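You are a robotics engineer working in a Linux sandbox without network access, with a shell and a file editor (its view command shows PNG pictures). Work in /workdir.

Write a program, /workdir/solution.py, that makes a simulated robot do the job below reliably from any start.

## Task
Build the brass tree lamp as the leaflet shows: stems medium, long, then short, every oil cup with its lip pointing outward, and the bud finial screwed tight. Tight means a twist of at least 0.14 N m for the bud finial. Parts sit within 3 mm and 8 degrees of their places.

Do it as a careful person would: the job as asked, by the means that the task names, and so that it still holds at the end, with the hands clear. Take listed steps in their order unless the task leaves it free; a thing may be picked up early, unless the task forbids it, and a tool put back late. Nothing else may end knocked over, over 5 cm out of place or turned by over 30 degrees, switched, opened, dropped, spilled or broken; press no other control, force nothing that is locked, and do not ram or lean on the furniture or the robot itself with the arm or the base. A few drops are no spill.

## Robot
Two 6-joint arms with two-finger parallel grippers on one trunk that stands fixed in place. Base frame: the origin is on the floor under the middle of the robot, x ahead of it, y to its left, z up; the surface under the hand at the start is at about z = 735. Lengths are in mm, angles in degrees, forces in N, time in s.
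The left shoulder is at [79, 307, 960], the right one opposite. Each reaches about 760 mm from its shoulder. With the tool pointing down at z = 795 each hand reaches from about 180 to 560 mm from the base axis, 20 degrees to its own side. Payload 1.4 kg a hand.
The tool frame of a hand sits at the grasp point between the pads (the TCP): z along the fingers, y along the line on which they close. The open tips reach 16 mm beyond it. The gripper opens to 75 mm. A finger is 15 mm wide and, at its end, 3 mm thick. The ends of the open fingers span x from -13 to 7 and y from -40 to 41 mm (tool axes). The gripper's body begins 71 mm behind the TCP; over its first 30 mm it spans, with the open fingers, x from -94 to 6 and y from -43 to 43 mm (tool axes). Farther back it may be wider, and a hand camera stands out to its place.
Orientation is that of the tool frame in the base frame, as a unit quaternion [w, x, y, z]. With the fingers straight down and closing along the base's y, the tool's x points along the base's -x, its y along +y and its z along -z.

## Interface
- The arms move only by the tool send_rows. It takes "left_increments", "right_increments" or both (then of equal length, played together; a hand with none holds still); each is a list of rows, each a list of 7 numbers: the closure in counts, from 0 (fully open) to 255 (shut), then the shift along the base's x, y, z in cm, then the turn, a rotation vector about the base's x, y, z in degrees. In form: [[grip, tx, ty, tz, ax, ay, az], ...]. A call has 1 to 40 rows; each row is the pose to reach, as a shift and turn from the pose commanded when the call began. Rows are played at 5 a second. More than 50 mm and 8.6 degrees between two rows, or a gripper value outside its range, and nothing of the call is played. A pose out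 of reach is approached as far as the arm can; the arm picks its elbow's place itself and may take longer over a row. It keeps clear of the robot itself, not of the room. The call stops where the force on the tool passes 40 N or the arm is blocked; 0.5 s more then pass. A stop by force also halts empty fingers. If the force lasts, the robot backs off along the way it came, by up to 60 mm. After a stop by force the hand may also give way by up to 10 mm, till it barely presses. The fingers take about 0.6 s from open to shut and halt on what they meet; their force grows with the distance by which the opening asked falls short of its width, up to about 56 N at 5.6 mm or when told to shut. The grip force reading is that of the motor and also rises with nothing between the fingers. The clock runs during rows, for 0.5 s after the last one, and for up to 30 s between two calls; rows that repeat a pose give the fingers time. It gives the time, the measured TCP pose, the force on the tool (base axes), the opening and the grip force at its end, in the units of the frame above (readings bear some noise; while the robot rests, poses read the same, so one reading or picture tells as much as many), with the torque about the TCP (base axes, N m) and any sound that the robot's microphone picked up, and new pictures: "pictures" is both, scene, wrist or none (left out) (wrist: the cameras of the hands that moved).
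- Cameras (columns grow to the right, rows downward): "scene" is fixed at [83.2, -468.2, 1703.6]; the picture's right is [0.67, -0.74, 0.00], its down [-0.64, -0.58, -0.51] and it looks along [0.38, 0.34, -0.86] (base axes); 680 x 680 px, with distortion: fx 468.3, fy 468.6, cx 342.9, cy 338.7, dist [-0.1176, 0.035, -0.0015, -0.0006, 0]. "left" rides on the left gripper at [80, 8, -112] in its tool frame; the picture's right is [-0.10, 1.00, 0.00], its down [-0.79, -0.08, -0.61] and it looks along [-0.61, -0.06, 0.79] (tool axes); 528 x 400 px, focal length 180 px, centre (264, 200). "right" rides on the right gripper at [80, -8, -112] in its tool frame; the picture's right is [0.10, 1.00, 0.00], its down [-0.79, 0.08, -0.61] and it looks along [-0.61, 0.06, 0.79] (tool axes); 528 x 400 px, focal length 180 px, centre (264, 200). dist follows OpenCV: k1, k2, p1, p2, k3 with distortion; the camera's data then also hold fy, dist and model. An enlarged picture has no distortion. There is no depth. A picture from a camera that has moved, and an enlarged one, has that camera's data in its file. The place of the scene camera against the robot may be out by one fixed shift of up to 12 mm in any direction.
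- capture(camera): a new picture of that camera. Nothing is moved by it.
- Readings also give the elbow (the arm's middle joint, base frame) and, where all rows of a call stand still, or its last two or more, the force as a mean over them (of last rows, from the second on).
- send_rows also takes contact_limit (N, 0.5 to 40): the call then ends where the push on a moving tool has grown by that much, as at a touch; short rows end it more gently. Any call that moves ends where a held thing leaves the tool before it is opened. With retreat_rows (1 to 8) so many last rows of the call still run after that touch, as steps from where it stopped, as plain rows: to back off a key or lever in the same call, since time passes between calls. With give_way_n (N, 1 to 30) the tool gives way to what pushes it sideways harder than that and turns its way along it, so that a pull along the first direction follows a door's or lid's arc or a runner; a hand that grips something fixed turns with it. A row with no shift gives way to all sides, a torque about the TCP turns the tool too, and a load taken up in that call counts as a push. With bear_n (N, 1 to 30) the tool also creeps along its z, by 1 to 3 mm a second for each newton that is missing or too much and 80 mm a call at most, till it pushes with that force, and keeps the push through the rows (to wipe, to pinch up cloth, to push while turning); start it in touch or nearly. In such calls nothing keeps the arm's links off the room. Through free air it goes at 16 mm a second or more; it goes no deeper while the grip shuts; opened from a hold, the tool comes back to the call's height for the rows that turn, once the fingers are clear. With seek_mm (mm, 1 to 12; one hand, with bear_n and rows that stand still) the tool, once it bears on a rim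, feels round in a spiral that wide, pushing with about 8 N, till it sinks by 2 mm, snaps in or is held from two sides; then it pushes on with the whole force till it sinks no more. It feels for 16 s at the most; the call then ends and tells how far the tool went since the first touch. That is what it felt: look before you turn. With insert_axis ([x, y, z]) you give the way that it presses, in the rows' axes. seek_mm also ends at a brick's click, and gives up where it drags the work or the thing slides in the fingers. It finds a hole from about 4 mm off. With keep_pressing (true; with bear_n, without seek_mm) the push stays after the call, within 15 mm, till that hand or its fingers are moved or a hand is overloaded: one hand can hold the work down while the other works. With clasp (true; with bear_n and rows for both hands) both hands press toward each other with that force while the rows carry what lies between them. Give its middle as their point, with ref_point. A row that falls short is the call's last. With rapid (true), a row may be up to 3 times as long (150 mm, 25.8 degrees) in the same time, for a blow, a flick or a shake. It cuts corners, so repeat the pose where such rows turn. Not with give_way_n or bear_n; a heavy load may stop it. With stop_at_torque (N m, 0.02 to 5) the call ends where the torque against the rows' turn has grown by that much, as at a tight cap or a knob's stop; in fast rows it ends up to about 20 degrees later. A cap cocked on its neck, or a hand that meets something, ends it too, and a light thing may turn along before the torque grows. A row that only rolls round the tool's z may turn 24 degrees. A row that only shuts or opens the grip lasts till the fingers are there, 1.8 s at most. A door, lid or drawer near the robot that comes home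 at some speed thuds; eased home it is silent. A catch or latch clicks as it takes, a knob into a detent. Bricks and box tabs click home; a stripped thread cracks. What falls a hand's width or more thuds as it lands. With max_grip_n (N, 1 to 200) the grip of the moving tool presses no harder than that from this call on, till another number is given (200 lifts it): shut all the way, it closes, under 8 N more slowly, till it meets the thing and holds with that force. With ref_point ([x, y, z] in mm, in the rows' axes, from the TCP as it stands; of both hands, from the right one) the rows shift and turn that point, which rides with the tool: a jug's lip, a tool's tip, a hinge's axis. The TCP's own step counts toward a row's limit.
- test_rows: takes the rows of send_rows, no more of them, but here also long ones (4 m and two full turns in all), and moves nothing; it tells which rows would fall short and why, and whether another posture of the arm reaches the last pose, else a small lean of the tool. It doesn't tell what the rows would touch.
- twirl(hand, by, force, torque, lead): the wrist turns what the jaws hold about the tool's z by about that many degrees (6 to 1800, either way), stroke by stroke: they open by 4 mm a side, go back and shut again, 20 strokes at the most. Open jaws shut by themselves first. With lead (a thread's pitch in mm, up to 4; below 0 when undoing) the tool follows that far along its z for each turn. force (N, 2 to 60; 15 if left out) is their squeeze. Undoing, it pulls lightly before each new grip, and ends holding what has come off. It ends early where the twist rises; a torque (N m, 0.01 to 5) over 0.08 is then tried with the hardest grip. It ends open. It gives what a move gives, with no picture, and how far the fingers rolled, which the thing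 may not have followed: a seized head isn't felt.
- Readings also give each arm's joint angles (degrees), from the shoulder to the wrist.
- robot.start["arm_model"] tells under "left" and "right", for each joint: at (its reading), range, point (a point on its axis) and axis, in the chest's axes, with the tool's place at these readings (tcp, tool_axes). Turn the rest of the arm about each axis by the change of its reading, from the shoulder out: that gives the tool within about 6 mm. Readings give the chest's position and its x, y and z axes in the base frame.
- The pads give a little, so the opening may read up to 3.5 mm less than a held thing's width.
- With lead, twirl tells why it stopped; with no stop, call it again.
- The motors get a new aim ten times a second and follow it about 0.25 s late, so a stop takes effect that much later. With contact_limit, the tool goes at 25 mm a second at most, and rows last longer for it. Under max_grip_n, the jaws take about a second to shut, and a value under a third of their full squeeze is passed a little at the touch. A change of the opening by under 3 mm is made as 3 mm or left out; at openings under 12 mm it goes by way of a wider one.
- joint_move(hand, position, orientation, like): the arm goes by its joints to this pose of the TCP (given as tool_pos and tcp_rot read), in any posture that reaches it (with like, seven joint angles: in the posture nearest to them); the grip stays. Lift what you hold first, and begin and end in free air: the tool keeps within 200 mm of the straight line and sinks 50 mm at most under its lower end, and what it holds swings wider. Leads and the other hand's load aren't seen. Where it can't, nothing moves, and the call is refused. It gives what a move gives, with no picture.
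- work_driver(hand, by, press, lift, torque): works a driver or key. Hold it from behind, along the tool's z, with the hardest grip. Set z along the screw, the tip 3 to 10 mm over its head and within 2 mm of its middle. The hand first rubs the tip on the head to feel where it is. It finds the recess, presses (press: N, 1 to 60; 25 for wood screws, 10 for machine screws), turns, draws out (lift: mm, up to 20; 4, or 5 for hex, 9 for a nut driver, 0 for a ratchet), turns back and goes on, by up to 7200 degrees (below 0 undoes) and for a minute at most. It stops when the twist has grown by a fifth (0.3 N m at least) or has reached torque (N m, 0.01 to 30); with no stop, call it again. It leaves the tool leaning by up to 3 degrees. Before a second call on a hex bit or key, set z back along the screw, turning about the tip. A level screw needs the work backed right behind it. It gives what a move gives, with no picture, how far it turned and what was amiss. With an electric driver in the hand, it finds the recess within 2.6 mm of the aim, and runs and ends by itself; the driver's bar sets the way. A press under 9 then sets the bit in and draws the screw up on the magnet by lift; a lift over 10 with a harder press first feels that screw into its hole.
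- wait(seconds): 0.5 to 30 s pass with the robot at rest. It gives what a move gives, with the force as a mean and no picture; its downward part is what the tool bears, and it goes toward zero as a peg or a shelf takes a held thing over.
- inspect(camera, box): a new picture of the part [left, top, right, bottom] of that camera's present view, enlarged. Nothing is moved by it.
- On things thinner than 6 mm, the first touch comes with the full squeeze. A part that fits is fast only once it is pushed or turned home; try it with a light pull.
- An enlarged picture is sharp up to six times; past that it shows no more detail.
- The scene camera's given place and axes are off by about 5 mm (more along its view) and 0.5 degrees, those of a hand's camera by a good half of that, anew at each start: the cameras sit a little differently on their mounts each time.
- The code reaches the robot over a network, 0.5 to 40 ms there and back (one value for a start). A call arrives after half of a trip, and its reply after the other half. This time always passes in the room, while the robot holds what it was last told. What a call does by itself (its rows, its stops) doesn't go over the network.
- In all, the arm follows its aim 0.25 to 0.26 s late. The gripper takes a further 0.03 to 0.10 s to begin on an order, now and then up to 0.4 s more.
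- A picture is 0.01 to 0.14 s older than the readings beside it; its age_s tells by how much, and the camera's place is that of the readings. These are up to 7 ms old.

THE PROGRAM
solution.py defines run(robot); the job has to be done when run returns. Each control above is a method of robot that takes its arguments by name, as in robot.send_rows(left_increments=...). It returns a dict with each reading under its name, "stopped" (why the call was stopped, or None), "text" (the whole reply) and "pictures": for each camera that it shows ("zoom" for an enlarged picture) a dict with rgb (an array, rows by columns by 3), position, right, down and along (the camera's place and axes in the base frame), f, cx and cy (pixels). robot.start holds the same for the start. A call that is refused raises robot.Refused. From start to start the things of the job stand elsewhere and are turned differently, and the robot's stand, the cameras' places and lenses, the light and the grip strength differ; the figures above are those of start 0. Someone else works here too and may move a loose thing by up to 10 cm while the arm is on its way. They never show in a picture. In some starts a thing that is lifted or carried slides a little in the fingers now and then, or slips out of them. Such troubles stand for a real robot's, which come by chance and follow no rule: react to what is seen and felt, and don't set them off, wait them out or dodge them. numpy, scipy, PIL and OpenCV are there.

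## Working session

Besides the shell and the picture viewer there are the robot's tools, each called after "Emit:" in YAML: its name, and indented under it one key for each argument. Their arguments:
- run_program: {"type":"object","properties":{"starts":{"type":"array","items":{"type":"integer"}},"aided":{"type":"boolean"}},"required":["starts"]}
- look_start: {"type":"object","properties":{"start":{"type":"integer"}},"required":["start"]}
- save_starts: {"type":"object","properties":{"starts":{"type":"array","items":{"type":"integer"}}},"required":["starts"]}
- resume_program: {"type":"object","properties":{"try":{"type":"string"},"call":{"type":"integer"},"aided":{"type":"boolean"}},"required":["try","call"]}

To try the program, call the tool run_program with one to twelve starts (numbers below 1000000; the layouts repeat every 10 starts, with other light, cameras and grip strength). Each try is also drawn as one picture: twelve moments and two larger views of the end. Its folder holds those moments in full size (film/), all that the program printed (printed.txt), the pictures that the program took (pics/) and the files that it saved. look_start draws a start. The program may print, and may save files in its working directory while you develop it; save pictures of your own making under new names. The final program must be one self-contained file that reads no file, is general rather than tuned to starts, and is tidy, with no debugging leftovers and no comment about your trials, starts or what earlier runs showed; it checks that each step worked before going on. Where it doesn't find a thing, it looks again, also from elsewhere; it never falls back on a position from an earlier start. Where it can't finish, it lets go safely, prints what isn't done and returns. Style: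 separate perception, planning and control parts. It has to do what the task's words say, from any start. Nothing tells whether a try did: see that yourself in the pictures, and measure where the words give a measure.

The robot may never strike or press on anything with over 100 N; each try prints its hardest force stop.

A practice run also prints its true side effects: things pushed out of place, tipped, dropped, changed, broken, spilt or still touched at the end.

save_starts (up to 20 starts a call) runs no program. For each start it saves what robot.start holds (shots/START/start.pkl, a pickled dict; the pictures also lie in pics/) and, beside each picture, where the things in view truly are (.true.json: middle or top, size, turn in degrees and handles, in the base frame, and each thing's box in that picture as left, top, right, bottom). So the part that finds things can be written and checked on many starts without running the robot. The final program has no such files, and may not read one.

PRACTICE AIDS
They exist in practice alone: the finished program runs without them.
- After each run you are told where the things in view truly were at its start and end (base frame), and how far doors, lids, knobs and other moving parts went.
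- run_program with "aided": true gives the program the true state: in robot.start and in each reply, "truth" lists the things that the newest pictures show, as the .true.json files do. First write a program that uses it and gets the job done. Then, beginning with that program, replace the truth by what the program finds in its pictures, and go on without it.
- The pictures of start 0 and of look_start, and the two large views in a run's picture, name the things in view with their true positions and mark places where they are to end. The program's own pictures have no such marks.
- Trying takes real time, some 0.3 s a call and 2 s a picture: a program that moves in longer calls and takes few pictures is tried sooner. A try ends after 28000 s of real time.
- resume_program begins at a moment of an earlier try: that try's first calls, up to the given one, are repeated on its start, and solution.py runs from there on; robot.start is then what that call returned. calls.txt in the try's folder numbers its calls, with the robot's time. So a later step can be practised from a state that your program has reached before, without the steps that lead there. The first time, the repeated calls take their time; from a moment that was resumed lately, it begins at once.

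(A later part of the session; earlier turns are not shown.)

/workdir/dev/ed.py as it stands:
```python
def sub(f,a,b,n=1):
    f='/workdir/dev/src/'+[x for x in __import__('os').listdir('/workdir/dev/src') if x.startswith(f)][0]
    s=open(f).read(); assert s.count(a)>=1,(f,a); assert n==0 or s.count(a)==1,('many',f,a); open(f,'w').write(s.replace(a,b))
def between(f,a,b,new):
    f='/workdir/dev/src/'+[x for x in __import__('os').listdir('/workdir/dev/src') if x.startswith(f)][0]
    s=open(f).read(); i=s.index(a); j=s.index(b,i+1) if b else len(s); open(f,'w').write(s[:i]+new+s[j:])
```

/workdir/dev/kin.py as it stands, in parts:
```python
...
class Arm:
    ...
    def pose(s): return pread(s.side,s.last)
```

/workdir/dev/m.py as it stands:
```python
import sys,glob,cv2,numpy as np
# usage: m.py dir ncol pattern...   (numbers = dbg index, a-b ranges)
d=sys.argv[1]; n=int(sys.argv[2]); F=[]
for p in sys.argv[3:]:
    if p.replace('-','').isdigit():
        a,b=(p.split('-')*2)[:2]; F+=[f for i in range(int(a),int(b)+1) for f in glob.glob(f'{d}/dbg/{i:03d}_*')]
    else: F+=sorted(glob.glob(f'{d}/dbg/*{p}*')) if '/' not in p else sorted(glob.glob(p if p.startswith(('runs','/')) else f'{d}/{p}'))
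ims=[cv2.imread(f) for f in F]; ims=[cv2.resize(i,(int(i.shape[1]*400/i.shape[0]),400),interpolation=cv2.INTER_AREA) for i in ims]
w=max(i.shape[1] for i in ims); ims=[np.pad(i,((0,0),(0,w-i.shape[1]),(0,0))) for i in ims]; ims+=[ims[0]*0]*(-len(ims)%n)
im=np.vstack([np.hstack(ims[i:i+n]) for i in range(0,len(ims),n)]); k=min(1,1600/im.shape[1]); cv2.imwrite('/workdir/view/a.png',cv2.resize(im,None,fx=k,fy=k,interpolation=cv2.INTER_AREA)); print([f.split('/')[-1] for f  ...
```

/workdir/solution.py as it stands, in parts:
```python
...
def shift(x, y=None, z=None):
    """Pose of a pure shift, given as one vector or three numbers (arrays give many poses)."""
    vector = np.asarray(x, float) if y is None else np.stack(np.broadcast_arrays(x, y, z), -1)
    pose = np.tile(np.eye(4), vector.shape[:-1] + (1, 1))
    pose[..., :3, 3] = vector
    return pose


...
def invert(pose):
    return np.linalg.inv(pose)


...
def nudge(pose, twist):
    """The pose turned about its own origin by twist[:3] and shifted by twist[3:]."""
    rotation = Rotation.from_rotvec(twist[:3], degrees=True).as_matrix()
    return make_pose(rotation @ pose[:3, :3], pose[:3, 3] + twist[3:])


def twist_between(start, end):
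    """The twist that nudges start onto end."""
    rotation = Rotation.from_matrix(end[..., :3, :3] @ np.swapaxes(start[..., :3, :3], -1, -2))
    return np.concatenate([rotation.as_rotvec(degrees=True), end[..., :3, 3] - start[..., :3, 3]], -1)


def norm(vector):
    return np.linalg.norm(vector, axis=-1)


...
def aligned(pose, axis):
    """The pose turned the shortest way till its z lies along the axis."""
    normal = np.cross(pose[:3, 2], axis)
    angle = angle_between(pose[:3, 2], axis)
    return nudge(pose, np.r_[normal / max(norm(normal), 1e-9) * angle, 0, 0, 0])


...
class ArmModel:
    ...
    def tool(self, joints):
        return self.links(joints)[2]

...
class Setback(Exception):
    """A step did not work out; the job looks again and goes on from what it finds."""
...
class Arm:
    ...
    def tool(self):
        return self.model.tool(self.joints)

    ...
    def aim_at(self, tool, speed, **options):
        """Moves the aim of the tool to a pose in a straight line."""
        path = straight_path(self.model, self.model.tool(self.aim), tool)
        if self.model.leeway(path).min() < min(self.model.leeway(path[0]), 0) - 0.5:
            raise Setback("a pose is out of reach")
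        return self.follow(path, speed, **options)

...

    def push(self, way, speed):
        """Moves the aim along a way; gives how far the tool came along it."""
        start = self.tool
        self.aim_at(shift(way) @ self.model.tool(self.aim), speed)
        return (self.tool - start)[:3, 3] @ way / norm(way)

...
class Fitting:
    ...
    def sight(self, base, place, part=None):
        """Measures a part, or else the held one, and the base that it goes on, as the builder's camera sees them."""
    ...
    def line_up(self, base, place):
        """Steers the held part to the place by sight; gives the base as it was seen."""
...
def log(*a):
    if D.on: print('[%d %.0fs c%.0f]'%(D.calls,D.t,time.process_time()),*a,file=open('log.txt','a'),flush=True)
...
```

```bash
cd /workdir && cat dev/src/g_build.py dev/src/y_debug.py dev/x2.py dev/build.py dev/ed.py
```

```text
class Handling:
    """Takes loose parts and sets them down."""

    def __init__(self, shop):
        self.shop, self.scene = shop, shop.scene

    def look_at(self, arm, part, radius):
        """Measures a loose part from where the arm is."""
        picture = self.shop.picture(arm, np.vstack([part.points + way for way in ring(radius, 0, 4)]))
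        seen = measured(picture, part, radius, resting_spread(part.pose, 2.0), self.shop.brass(part), any_turn=radius > 8)
        log('look', part.kind.name, '%.2f' % seen.match, twist_between(part.pose, seen.pose))  #dbg
        if seen.match < 0.55:
            self.shop.lose(part)
            raise Setback(f"the {part.kind.name} is not where it was")
        part.pose = seen.pose

    def look_in_hand(self, arm):
        """Measures how the held part sits in the fingers."""
        load = arm.load
        picture = self.shop.picture(arm, np.vstack([load.points, load.points - 8 * UP]))
        load.pose = picture.eye.pose @ invert(arm.model.mount) @ arm.in_hand
        seen = measured(picture, load, 10, IN_HAND_SPREAD, self.shop.brass())
        in_hand = arm.model.mount @ invert(picture.eye.pose) @ seen.pose
        log('in hand', load.kind.name, '%.2f' % seen.match, twist_between(arm.in_hand, in_hand), 'width %.1f' % arm.opening)  #dbg
        if seen.match > 0.45:
            arm.in_hand = in_hand

    def above_ground(self, tool, opening):
        """The tool pose, lifted a little if its fingertips would graze the table or a board."""
        tips = np.vstack([apply(tool @ finger, np.vstack(FINGER_SECTIONS[:2])) for finger in finger_poses(opening)])
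        return shift(0, 0, np.clip(max(self.scene.support(tip) + 2 - tip[2] for tip in tips), 0, 4)) @ tool

    def take(self, move):
        """Takes a loose part and lifts it."""
        arm, part, shop = move.arm, move.part, self.shop
        kind, height = part.kind, hover_height(part.pose)
        shop.last_seen = part.middle
        arm.set_opening(move.opening)
        shop.travel(arm, arm.model.joints_for(raised(part.pose @ move.grasp, height)))
        shop.learn_posture(arm)
        self.look_at(arm, part, 15)
        obstacles = self.scene.obstacles(part)
        if best_placing(arm.model, obstacles, part.pose[None], invert(move.grasp), move.opening, [height]) is None:
            raise Setback(f"the {kind.name} needs another grasp")
        above = shift(0, 0, kind.radius + 8 if not kind.reach else 35)
        arm.slide(above @ part.pose @ move.grasp)
        self.look_at(arm, part, 5)
        tool = self.above_ground(part.pose @ move.grasp, move.opening)
        arm.slide(above @ tool)
        if arm.slide(tool, speed=40, contact_limit=14) and norm(arm.tool[:3, 3] - tool[:3, 3]) > 5:
            raise Setback(f"the fingers met something on the way to the {kind.name}")
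        in_hand = invert(arm.tool) @ part.pose
        arm.shut(CARRY_SQUEEZE)
        log('gripped', kind.name, 'width %.1f of %.1f' % (arm.opening, move.width), twist_between(tool, arm.tool))  #dbg
        if abs(arm.opening - move.width) > 5:
            shop.lose(part)
            arm.open(move.opening)
            raise Setback(f"the fingers did not close on the {kind.name}")
        self.scene.loose.remove(part)
        off_centre = apply(in_hand @ move.grasp, GRIP_POINT[None])[0, 1]
        arm.held, arm.in_hand, arm.taken_from = kind, shift(0, -off_centre, 0) @ in_hand, part.pose
        arm.slide(raised(arm.tool, height))
        self.look_in_hand(arm)

    def set_down(self, arm, poses):
        """Stands or lays the held part at the handiest of the poses."""
        kind, opening = arm.held, min(arm.opening + 16, MAX_OPENING)
        pose = best_placing(arm.model, self.scene.obstacles(), poses, arm.in_hand, opening)
        if pose is None:
            raise Setback(f"no way to set the {kind.name} down")
        self.shop.travel(arm, arm.model.joints_for(raised(pose @ invert(arm.in_hand), HOVER_Z)))
        self.shop.learn_posture(arm)
        self.shop.last_seen = pose[:3, 3]
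        for height in (45, 14):
            tool = shift(0, 0, height) @ pose @ invert(arm.in_hand)
            if arm.slide(tool) or norm((arm.tool - tool)[:3, 3]) > 6:
                raise Setback(f"something is in the way of the {kind.name}")
        self.look_in_hand(arm)
        pose = nearest_equal(kind, pose, arm.load.pose)
        arm.slide(shift(0, 0, 8) @ pose @ invert(arm.in_hand), speed=40)
        arm.slide(shift(0, 0, -3) @ pose @ invert(arm.in_hand), speed=20)
        arm.relax()
        show_now(self.shop, arm, 'down')  #dbg
        part = Body.of(kind, pose)
        arm.open(opening)
        self.scene.loose.append(part)
        arm.slide(raised(arm.tool, HOVER_Z))
        self.look_at(arm, part, 12)
        return part

    def put_down(self, arm):
        """Gets rid of the held part at any free spot, upright if that can be."""
        kind, obstacles = arm.held, self.scene.obstacles()
        spots = list(itertools.islice(free_spots(self.scene, obstacles, kind, [arm], 25), 4))
        for attitude in (np.eye(4), turn("y", 180.0 * kind.reversible), arm.taken_from):
            poses = np.array([resting_at(kind, turn("z", yaw) @ attitude, spot) for spot in spots for yaw in AROUND])
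            if spots and best_placing(arm.model, obstacles, poses, arm.in_hand, arm.opening + 16) is not None:
                return self.set_down(arm, poses)
        return self.set_down(arm, arm.taken_from[None])

    def fetch(self, parts, goal_costs, early=False):
        """Brings the handiest of the parts into the builder's hand, by way of stops; if early, to a stop only."""
        name = parts[0].kind.name
        for _ in range(4):
            moves = [plan_move(self.scene, part, goal_costs, self.shop.builder, self.shop.helper, early) for part in parts]
            move = min(filter(None, moves), key=lambda move: move.cost, default=None)
            if move is None:
                for part in parts:
                    self.shop.lose(part)
                raise Setback(f"no way to take the {name}")
            log('MOVE', describe(move, move.part))  #dbg
            try:
                self.take(move)
            except Setback:
                self.scene.failed_grasps.append(move.part.pose @ move.grasp)
                raise
            if move.stop is None:
                return
            parts = [self.set_down(move.arm, move.part.kind.equals(move.stop))]
            if early:
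                return
        raise Setback(f"the {name} does not come to stand")


class Fitting:
    """Puts the part that the builder holds in its place on the lamp."""

    def __init__(self, shop, handling):
        self.shop, self.scene, self.handling = shop, shop.scene, handling
        self.builder, self.helper = shop.builder, shop.helper
        self.side_view = False

    def watch(self, target):
        """Brings the helper's camera to look across the builder's line of sight."""
        self.side_view = self.shop.view(self.helper, target, -90, 50, 260, beside_other=True)

    def sight(self, base, place, part=None):
        """Measures a part, or else the held one, and the base that it goes on, as the builder's camera sees them."""
        builder, shop = self.builder, self.shop
        points = np.vstack([(part or builder.load).points, ring(30, -35, 8) + (base.pose @ place)[:3, 3]])
        pictures = [shop.picture(builder, points)]
        tool = pictures[0].eye.pose @ invert(builder.model.mount)
        seen = Body.of(base.kind, base.pose, (0.4, 0.4, 3, 3, 3, 2) if base.kind is FOOT else (1.5, 1.5, 4, 3, 3, 2))
        if part is None:
            load = Body.of(builder.held, tool @ builder.in_hand, IN_HAND_SPREAD)
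        else:
            load = Body.of(part.kind, part.pose, (2, 2, 5, 3, 3, 2))
        clutter = shop.brass(base, part)
        seen.pose = shift(image_shift(pictures[0], seen, 8, clutter + [load])) @ seen.pose
        fit(pictures, [load, seen], (12, 8, 5), clutter)
        if self.side_view:
            pictures.append(shop.picture(self.helper, points, (0.3, 0.3, 0.3, 5, 5, 5)))
            both = Body([apply(body.pose, piece) for body in (load, seen) for piece in body.pieces], np.eye(4))
            pictures[1].eye.pose = shift(-image_shift(pictures[1], both, 14, clutter)) @ pictures[1].eye.pose
        fit(pictures, [load, seen], (8, 6, 4, 3, 3), clutter)
        if part is None:
            log('sight %.2f %.2f' % (load.match, seen.match), twist_between(builder.in_hand, invert(tool) @ load.pose))  #dbg
            builder.in_hand = invert(tool) @ load.pose
        return load, seen

    def approach(self, base, place):
        """Brings the held part near a place, which is given in the frame of the base."""
        builder = self.builder
        self.shop.travel(builder, builder.model.joints_for(shift(0, 0, 22) @ base.pose @ place @ invert(builder.in_hand)))
        self.shop.last_seen = builder.load.middle
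        self.handling.look_in_hand(builder)
        builder.slide(shift(0, 0, 6) @ base.pose @ place @ invert(builder.in_hand), 40)
        self.watch((base.pose @ place)[:3, 3])

    def insert(self, base, place, depth):
        """Lines the held part up at the place and lowers it by the depth; gives the base as it was seen."""
        builder = self.builder
        self.approach(base, place)
        for _ in range(3):
            seen = self.line_up(base, place)
            down = -seen.pose[:3, 2]
            went = builder.push(down * (depth + 2), 18)
            log('inserted %.1f of %.1f' % (went, depth))  #dbg
            show_now(self.shop, builder, 'entered')  #dbg
            if went > depth - 3.5:
                return seen
            builder.push(-down * (depth + 2), 30)
        raise Setback(f"the {builder.held.name} does not go into its place")

    def line_up(self, base, place):
        """Steers the held part to the place by sight; gives the base as it was seen."""
        builder, kind = self.builder, self.builder.held
        for tolerance in (0, 1.0, 1.3, 1.6, 2.0, 2.5):
            load, seen = self.sight(base, place)
            if min(load.match, seen.match) < 0.35:
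                raise Setback(f"the {kind.name} and its place are not to be seen")
            goal = seen.pose @ place
            if not kind.folds:
                goal = shift(goal[:3, 3] - load.pose[:3, 3]) @ aligned(load.pose, goal[:3, 2])
            error = twist_between(load.pose, goal)
            log('line up', error, 'base', twist_between(base.pose, seen.pose))  #dbg
            builder.aim_at(nudge(builder.model.tool(builder.aim), twist_between(builder.tool, goal @ invert(builder.in_hand))), 40)
            if norm(error[3:5]) < tolerance and norm(error[:3]) < 1.5 * tolerance:
                return seen
        raise Setback(f"the {kind.name} does not line up")

    def over_rod(self, kind):
        """The heights through which the hand lowers a part down the rod."""
        top = self.scene.foot.pose[2, 3] + ROD_HEIGHT + kind.grip_height
        return [top + 30, top - 20, top - 70]

    def place_over_rod(self):
        """Where the held part is to be lined up, a little above the rod's end, in the frame of the foot."""
        builder, scene, kind = self.builder, self.scene, self.builder.held
        seat = best_placing(builder.model, scene.obstacles(), kind.equals(scene.seat(kind)), builder.in_hand,
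                            builder.opening + 16, self.over_rod(kind))
        if seat is None:
            raise Setback(f"the {kind.name} does not sit well in the fingers")
        if seat[2, 2] < 0:
            seat, builder.in_hand = seat @ kind.flip, builder.in_hand @ kind.flip
        place = invert(scene.foot.pose) @ seat
        place[2, 3] = ROD_HEIGHT + HOVER_GAP
        return place

    def withdraw(self):
        """Backs the open hand off what it has let go."""
        arm, obstacles = self.builder, self.scene.obstacles()
        ways = [-60 * arm.tool[:3, 2], 60 * UP - 30 * arm.tool[:3, 2], 45 * UP]
        paths = [straight_path(arm.model, arm.tool, shift(way) @ arm.tool) for way in ways]
        rooms = [obstacles.clearance(arm.shells(path)).clip(0, 6).mean() if arm.model.leeway(path).min() > 0 else -1
                 for path in paths]
        arm.slide(shift(ways[np.argmax(rooms)]) @ arm.tool)

    def thread(self):
        """Slides the held stem or crown down the rod."""
        builder, scene, kind = self.builder, self.scene, self.builder.held
        down = -self.insert(scene.foot, self.place_over_rod(), HOVER_GAP + 14).pose[:3, 2]
        builder.push(down * (builder.load.pose[2, 3] - scene.seat(kind)[2, 3] - 12), 50)
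        show_now(self.shop, builder, 'low')  #dbg
        builder.push(down * 16, 18)
        builder.relax()
        show_now(self.shop, builder, 'seated')  #dbg
        part = Body.of(kind, nearest_equal(kind, scene.seat(kind), builder.load.pose))
        builder.open(builder.opening + 16)
        scene.fitted.append(part)
        self.withdraw()
        seen, foot = self.sight(scene.foot, invert(scene.foot.pose) @ part.pose, part)
        log('CHECK', kind.name, '%.2f %.2f' % (seen.match, foot.match), twist_between(invert(scene.foot.pose) @ part.pose, invert(foot.pose) @ seen.pose))  #dbg

    def seat_cup(self, crown, socket):
        """Lowers the held cup into the socket."""
        builder, scene = self.builder, self.scene
        place, opening = invert(crown.pose) @ socket, builder.opening + 16
        if best_placing(builder.model, scene.obstacles(), socket[None], builder.in_hand, opening, [hover_height(socket)]) is None:
            raise Setback("the cup does not sit well in the fingers")
        depth = SOCKET_RIM - SOCKET_FLOOR + 6
        seen = self.insert(crown, shift(0, 0, depth) @ place, depth)
        scene.move_crown(crown, seen.pose[:3, :3])
        builder.relax()
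        show_now(self.shop, builder, 'seated')  #dbg
        cup = Body.of(CUP, crown.pose @ place)
        builder.open(opening)
        scene.fitted.append(cup)
        self.withdraw()
        load, seen = self.sight(crown, place, cup)
        log('CHECK cup %.2f %.2f' % (load.match, seen.match), twist_between(place, invert(seen.pose) @ load.pose), 'crown', twist_between(crown.pose, seen.pose))  #dbg


class Assembly:
    """Goes through the leaflet's steps, and picks up the thread after each setback."""

    def __init__(self, robot):
        self.shop = Workshop(robot)
        self.scene, self.builder = self.shop.scene, self.shop.builder
        self.handling = Handling(self.shop)
        self.fitting = Fitting(self.shop, self.handling)
        self.tight = False

    def loose(self, kind):
        parts = [part for part in self.scene.loose if part.kind is kind]
        if not parts:
            raise Setback(f"no {kind.name} is to be found")
        return parts

    def rod_costs(self, kind):
        scene = self.scene
        return fitting_costs(self.builder.model, scene.obstacles(), kind, scene.seat(kind), self.fitting.over_rod(kind))

    def clear_behind(self):
        """Brings forward the parts to which the growing lamp would bar the way."""
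        for part in list(self.scene.loose):
            if part.kind in STACK[2:] and self.shop.arm_for(part.middle) is self.builder:
                now, later = (picking_costs(self.builder.model, scene.obstacles(part), part)[0].min()
                              for scene in (self.scene, self.scene.finished()))
                log('behind', part.kind.name, now, later)  #dbg
                if later > now + 2:
                    self.handling.fetch([part], self.rod_costs(part.kind), early=True)

    def stack(self, kind):
        if kind is LOWER_CROWN:
            self.clear_behind()
        self.handling.fetch(self.loose(kind), self.rod_costs(kind))
        if kind is FINIAL:
            self.screw_on()
        else:
            self.fitting.thread()

    def hang_cup(self, crown):
        """Fills the farthest free socket; a cup that sits badly in one is set right first."""
        scene, cups = self.scene, self.loose(CUP)
        free = [socket for socket, cup in zip(sockets_of(crown), scene.cups_on(crown)) if cup is None]
        socket = max(free, key=lambda socket: norm(socket[:3, 3] - self.builder.model.shoulder[:3, 3]))
        for stray, near in itertools.product(cups, free):
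            if norm(stray.middle - near[:3, 3]) < 40:
                socket, cups = near, [stray]
        costs = fitting_costs(self.builder.model, scene.obstacles(cups[0]), CUP, socket, [hover_height(socket)])
        self.handling.fetch(cups, costs)
        self.fitting.seat_cup(crown, socket)

    def next_step(self):
        """The first step that is not done, as (description, action), or None."""
        for kind in STACK:
            part = self.scene.on_rod(kind)
            if part is None:
                return f"fitting the {kind.name}", functools.partial(self.stack, kind)
            if None in self.scene.cups_on(part):
                return f"filling the {kind.name} with cups", functools.partial(self.hang_cup, part)
        return None

    def recover(self):
        """Brings both hands, empty, into free air."""
        for arm in (self.builder, self.shop.helper):
            if grip_z(arm.tool) < HOVER_Z - 5:
                arm.slide(raised(arm.tool, HOVER_Z))
            if arm.held:
                self.handling.put_down(arm)

    def build(self):
        self.shop.get_bearings()
        self.shop.survey()
        self.go_on()

    def go_on(self):
        setbacks = 0
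        while step := self.next_step():
            checkpoint(self, step[0])  #dbg
            try:
                self.recover()
                self.shop.search()
                step[1]()
            except Setback as setback:
                print(f"Setback in {step[0]}: {setback}")
                log('SETBACK', setback)  #dbg
                setbacks += 1
                if setbacks > 6:
                    raise
import pickle, time, os, sys
np.set_printoptions(precision=2, suppress=True, linewidth=170)
NAMES={'medium lamp stem':MEDIUM,'long lamp stem':LONG,'short lamp stem':SHORT,'four-armed crown':LOWER_CROWN,'three-armed crown':UPPER_CROWN,'brass oil cup':CUP,'bud finial':FINIAL,'lamp foot':FOOT}
class D:
    calls=0; t=0; n=0; shots=[]; truth={}; on=False
def log(*a):
    if D.on: print('[%d %.0fs c%.0f]'%(D.calls,D.t,time.process_time()),*a,file=open('log.txt','a'),flush=True)
class Spy:
    def __init__(s,robot): s.r=robot; s.start=robot.start; s.Refused=robot.Refused; D.on=True; s.note(robot.start)
    def note(s,r):
        D.t=r.get('time',D.t)
        if r.get('truth'): D.truth=r['truth']
    def __getattr__(s,name):
        def call(**kw):
            r=getattr(s.r,name)(**kw); D.calls+=1; s.note(r)
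            if r.get('stopped'): log('STOPPED',r['stopped'])
            if name not in('capture','inspect'): pickle.dump((D.calls,name,kw,{k:v for k,v in r.items() if k not in('pictures',)}),open('calls.pkl','ab'))
            extra=[l for l in r['text'].split('\n') if not l.startswith(('time:','left_','right_','chest','stopped')) and 'joints allow' not in l]
            if extra and name=='send_rows' and any(extra): log('TEXT',' / '.join(extra)[:300])
            return r
        return call
def overlay(p,bodies,clutter=()):
    im=p.rgb.copy()
    for b in bodies:
        pts,uv,n=p.outline(b,p.mask([*clutter,*[o for o in bodies if o is not b and o.colour=='brass']]))
        if not len(pts): continue
        off,w=p.edge_offsets(b.colour,uv,n,3)
        for (u,v),o,ww in zip(uv,off,w): cv2.circle(im,(int(round(u)),int(round(v))),1 if p.focal>250 else 0,(255,0,255) if abs(o)<1.5 and ww>.3 else (255,0,0),-1)
    return im
def show(tag,p,bodies,clutter=()):
    if not D.on: return
    im=overlay(p,bodies,clutter); cv2.putText(im,'%d %s'%(D.calls,tag),(4,16),0,.5,(255,255,0),1)
    os.makedirs('dbg',exist_ok=True); D.n+=1; cv2.imwrite('dbg/%03d_%d_%s.jpg'%(D.n,D.calls,tag.split()[0]),im[...,::-1],[1,85])
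_fit=fit
def fit(pictures,bodies,reaches,clutter=()):
    e0=[p.eye.pose for p in pictures]; _fit(pictures,bodies,reaches,clutter)
    if not D.on: return
    who=sys._getframe(1).f_code.co_name
    if who=='track': who=sys._getframe(3).f_code.co_name
    if who not in('explain_blob','<genexpr>') and reaches[-1]<=3:
        for p,e in zip(pictures,e0): show(who+' '+' '.join('%.2f'%b.match for b in bodies),p,bodies,clutter)
        if who in('learn_posture','find_mount','find_foot','measure_board'): log('  fit',who,np.array([b.match for b in bodies]),*[twist_between(e,p.eye.pose) for p,e in zip(pictures,e0) if max(p.eye.spread)>0])
_find=find_parts
def find_parts(pictures,wanted,known,*a):
    F=_find(pictures,wanted,known,*a)
    for p in pictures: show('find',p,F,known)
    for b in F: log('  found',b.kind.name,b.middle,'tilt %.0f yaw %.0f match %.2f'%(tilt_of(b.pose),bearing(b.pose[:3,0]),b.match))
    return F
def describe(m,part):
    u=invert(m.grasp)[:3,2]; T=part.pose@m.grasp
    return '%s(%.0f,%.0f t%.0f) %s c%.0f a=%.0f%s wp=%.0f az=%.0f -> %s'%(part.kind.name,*part.middle[:2],tilt_of(part.pose),m.arm.side[0],m.cost,np.degrees(np.arctan2(-u[0],-u[2])),' END' if abs(u[1])>.9 else '',angle_between(T[:3,2],-UP),bearing(T[:3,1])-90,'goal' if m.stop is None else '(%.0f,%.0f t%.0f)'%(*m.stop[:2,3],tilt_of(m.stop)))
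def show_now(shop,arm,tag):
    log(tag,'F',arm.reading('contact_force'),'M',arm.reading('moment'),'lag',arm.lag)
    show(tag,shop.picture(arm,ring(60,0,8)+arm.tool[:3,3]),shop.scene.lamp+shop.loads)

_play=Arm.play
def play(self,rows,**o):
    c=self.commanded; r=_play(self,rows,**o); want=self.model.read_pose(np.asarray(rows)[-1])
    if D.on: print('[%d %.0fs]'%(D.calls,D.t),self.side[0],len(rows),'lag',twist_between(want,self.read_pose),'F',self.reading('contact_force'),'M',self.reading('moment'),'w %.1f'%self.opening,'q',self.joints.round(),o or '',r or '',file=open('moves.txt','a'))
    return r
Arm.play=play
KINDS={k.name:k for k in KIT+[FOOT]}
class Pk(pickle.Pickler):
    def persistent_id(s,o):
        if isinstance(o,Kind): return 'K'+o.name
        if isinstance(o,Spy): return 'R'
        if isinstance(o,type) and o.__name__ in globals() and globals()[o.__name__] is o and o.__module__==Body.__module__: return 'C'+o.__name__
    def reducer_override(s,o):
        if type(o).__module__==Body.__module__ and hasattr(o,'__dict__') and not isinstance(o,type) and not callable(o):
            return (object.__new__,(type(o),),{k:v for k,v in o.__dict__.items() if k!='reply'})
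        return NotImplemented
def checkpoint(A,tag):
    log('==== CKPT',tag); os.makedirs('ck',exist_ok=True)
    try:
        with open('ck/%d.pkl'%D.calls,'wb') as f: Pk(f).dump(A)
    except Exception as e: log('ckpt failed',repr(e))
def restore(robot,path):
    class U(pickle.Unpickler):
        def persistent_load(s,i): return KINDS[i[1:]] if i[0]=='K' else robot if i=='R' else globals()[i[1:]]
    A=U(open(path,'rb')).load(); D.calls=int(os.path.basename(path)[:-4])
    r=robot.start if 'right_tool_pos' in robot.start else robot.wait(seconds=.5)
    for arm in (A.shop.builder,A.shop.helper): arm.reply=r
    return A
def screw_on(self):
    f=self.fitting; p=f.place_over_rod(); f.approach(self.scene.foot,p); f.line_up(self.scene.foot,p); self.place=p; checkpoint(self,'finial over rod'); raise SystemExit
Assembly.screw_on=screw_on
def run(robot):
    A=Assembly(Spy(robot))
    if os.getcwd()[-1] in '18': Scene.cups_on=lambda s,c:[]
    try: A.build()
    except SystemExit: pass
    except Exception:
        import traceback; log(traceback.format_exc()); print(traceback.format_exc()[-300:])
import glob,sys,os,re
final='--final' in sys.argv
out=''
for f in sorted(glob.glob('/workdir/dev/src/*.py')):
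    if final and 'debug' in f: continue
    for l in open(f):
        if final and l.rstrip().endswith('#dbg'): continue
        out+=l
out=out.rstrip()+'\n'
open('/workdir/dev/sol.py','w').write(out)
extra=[a for a in sys.argv[1:] if a.endswith('.py')]
for e in extra: out+='\n'+open(e).read()
open('/workdir/solution.py','w').write(out)
def sub(f,a,b,n=1):
    f='/workdir/dev/src/'+[x for x in __import__('os').listdir('/workdir/dev/src') if x.startswith(f)][0]
    s=open(f).read(); assert s.count(a)>=1,(f,a); assert n==0 or s.count(a)==1,('many',f,a); open(f,'w').write(s.replace(a,b))
def between(f,a,b,new):
    f='/workdir/dev/src/'+[x for x in __import__('os').listdir('/workdir/dev/src') if x.startswith(f)][0]
    s=open(f).read(); i=s.index(a); j=s.index(b,i+1) if b else len(s); open(f,'w').write(s[:i]+new+s[j:])
```

```bash
cd /workdir && ls runs/014_start1/dbg | head -30 && python3 dev/m.py runs/014_start1 2 4 5 6 7 8 9
```

```text
001_296_sight.jpg
002_296_sight.jpg
003_299_sight.jpg
004_299_sight.jpg
005_302_sight.jpg
006_302_sight.jpg
007_305_sight.jpg
008_305_sight.jpg
009_308_sight.jpg
010_308_sight.jpg
011_311_sight.jpg
012_311_sight.jpg
['004_299_sight.jpg', '005_302_sight.jpg', '006_302_sight.jpg', '007_305_sight.jpg', '008_305_sight.jpg', '009_308_sight.jpg']
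```

View /workdir/view/a.png

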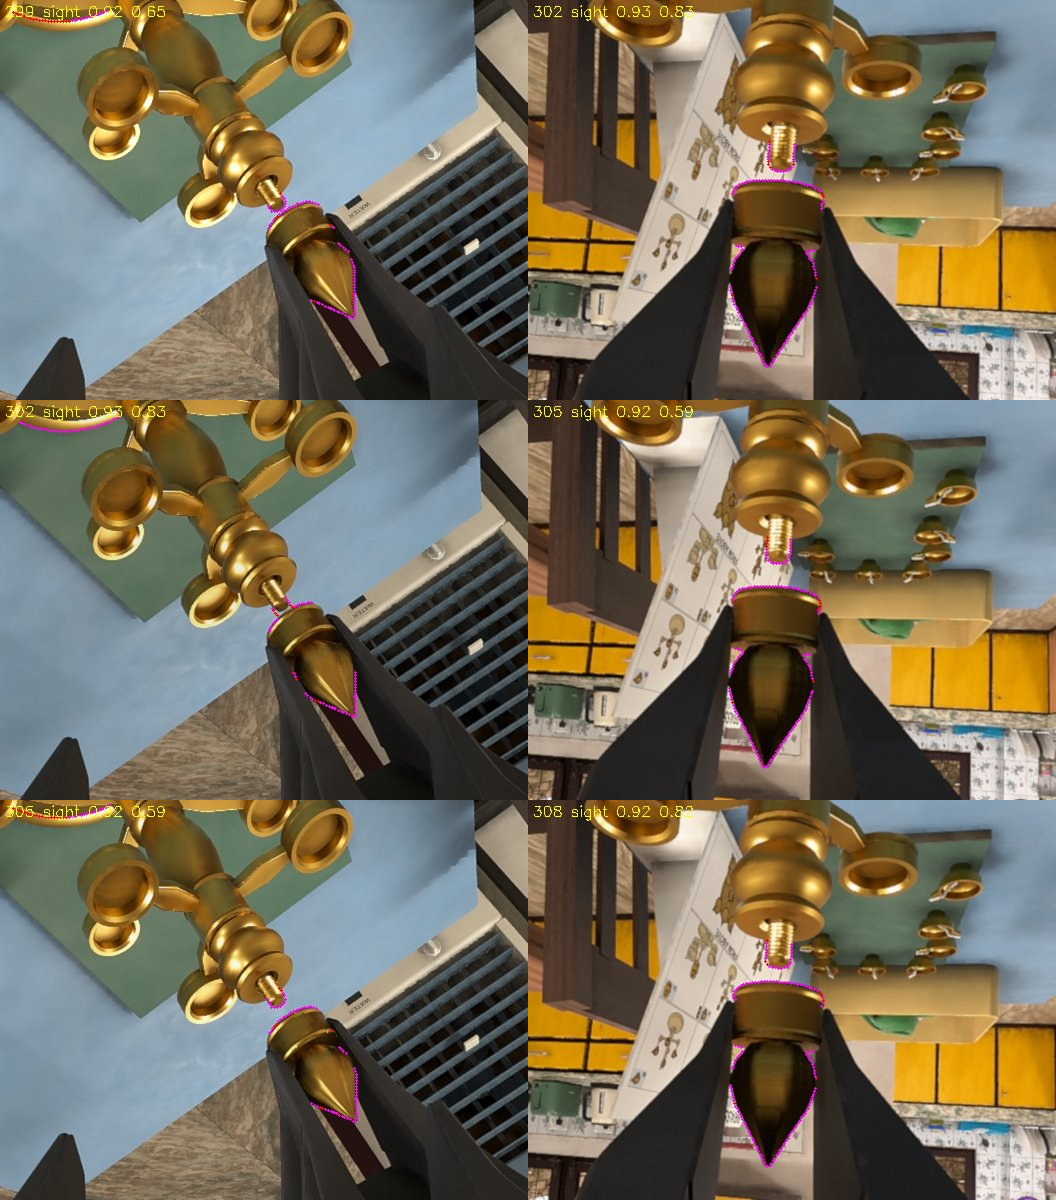

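```bash
cd /workdir/dev && cat > /tmp/e.py <<'EOF'
from ed import *
between('g_','    def line_up(self, base, place):','    def over_rod','''    def line_up(self, base, place):
        """Steers the held part to the place by sight; gives the base as it was seen."""
        builder, kind = self.builder, self.builder.held
        for tolerance in (0, 1.0, 1.3, 1.6, 2.0, 2.5):
            load, seen = self.sight(base, place)
            if min(load.match, seen.match) < 0.35:
                raise Setback(f"the {kind.name} and its place are not to be seen")
            goal = seen.pose @ place
            if not kind.folds:
                goal = shift(goal[:3, 3] - load.pose[:3, 3]) @ aligned(load.pose, goal[:3, 2])
            error = twist_between(load.pose, goal)
            log('line up', error, 'base', twist_between(base.pose, seen.pose))  #dbg
            step = error * (0.6 if tolerance else 1.0)
            step[5] *= not tolerance or abs(error[5]) > 3
            builder.shift_aim(twist_between(builder.tool, nudge(builder.load.pose, step) @ invert(builder.in_hand)), 15)
            if norm(error[3:5]) < tolerance and norm(error[:3]) < 1.5 * tolerance:
                return seen
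        raise Setback(f"the {kind.name} does not line up")

''')
sub('e_','''    def push(self, way, speed):
        """Moves the aim along a way; gives how far the tool came along it."""
        start = self.tool
        self.aim_at(shift(way) @ self.model.tool(self.aim), speed)
''','''    def shift_aim(self, twist, speed):
        return self.aim_at(nudge(self.model.tool(self.aim), twist), speed)

    def push(self, way, speed):
        """Moves the aim along a way; gives how far the tool came along it."""
        start = self.tool
        self.shift_aim(np.r_[0, 0, 0, way], speed)
''')
EOF
python3 /tmp/e.py 2>&1 || PYTHONPATH=$PYTHONPATH:. python3 /tmp/e.py; cd .. && python3 dev/build.py dev/x3.py && grep -n "shift_aim" solution.py
```

```text
Traceback (most recent call last):
  File "/tmp/e.py", line 1, in <module>
    from ed import *
ModuleNotFoundError: No module named 'ed'
1390:    def shift_aim(self, twist, speed):
1396:        self.shift_aim(np.r_[0, 0, 0, way], speed)
1859:            builder.shift_aim(twist_between(builder.tool, nudge(builder.load.pose, step) @ invert(builder.in_hand)), 15)
```

Emit:
resume_program:
  try: "012_start1"
  call: 293
  aided: true

```text
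start 1: the program ran to its end; ended at 814 s after 293 calls; force stops 0; side effects: none; picture: runs/015_start1/film.png
truly, at the start (base frame, mm): medium lamp stem middle [626.0, -260.0, 757.0], turned 176.0 degrees; four-armed crown middle [499.0, 242.0, 759.0], turned -90.0 degrees; brass oil cup middle [396.0, 462.0, 760.0], turned 60.0 degrees; brass oil cup middle [467.0, 468.0, 760.0], turned 100.0 degrees; brass oil cup middle [541.0, 463.0, 760.0], turned 110.0 degrees; brass oil cup middle [378.0, 207.0, 760.0], turned 30.0 degrees; long lamp stem middle [516.0, -315.0, 777.0], turned 2.0 degrees; three-armed crown middle [405.0, -378.0, 759.0], turned -77.0 degrees; brass oil cup middle [381.0, 315.0, 760.0], turned 158.0 degrees; brass oil cup middle [378.0, 381.0, 760.0], turned 0.0 degrees; brass oil cup middle [542.0, 374.0, 760.0], turned -30.0 degrees; short lamp stem middle [558.0, -461.0, 751.0], turned -176.0 degrees; bud finial middle [588.0, -143.0, 760.0], turned -126.0 degrees; lamp foot middle [478.0, -160.0, 863.0], turned -90.0 degrees; washing basket middle [420.0, 655.0, 780.0], turned 0.0 degrees; green school t-shirt middle [423.0, 661.0, 769.0], its own corners (two of the hem, then the upper outer ends) [[436.0, 628.0, 745.0], [440.0, 654.0, 740.0], [508.0, 719.0, 740.0], [321.0, 634.0, 740.0]], the middle of its top edge [405.0, 705.0, 741.0], 22% lying open
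truly, at the end (base frame, mm): medium lamp stem middle [481.0, -159.0, 809.0], turned 153.0 degrees; four-armed crown middle [481.0, -160.0, 843.0], turned 179.0 degrees; brass oil cup middle [396.0, 462.0, 760.0], turned 60.0 degrees; brass oil cup middle [467.0, 468.0, 760.0], turned 100.0 degrees; brass oil cup middle [541.0, 463.0, 760.0], turned 110.0 degrees; brass oil cup middle [378.0, 207.0, 760.0], turned 30.0 degrees; long lamp stem middle [481.0, -160.0, 885.0], turned 35.0 degrees; three-armed crown middle [474.0, -147.0, 927.0], turned 28.0 degrees; brass oil cup middle [381.0, 315.0, 760.0], turned 158.0 degrees; brass oil cup middle [378.0, 381.0, 760.0], turned 0.0 degrees; brass oil cup middle [542.0, 374.0, 760.0], turned -30.0 degrees; short lamp stem middle [481.0, -160.0, 953.0], turned 75.0 degrees; bud finial middle [480.0, -160.0, 993.0], turned -40.0 degrees; lamp foot middle [480.0, -160.0, 863.0], turned -91.0 degrees; lamp work board middle [489.0, -230.0, 747.0], turned -90.0 degrees; lamp parts board middle [467.0, 332.0, 741.0], turned -90.0 degrees
```

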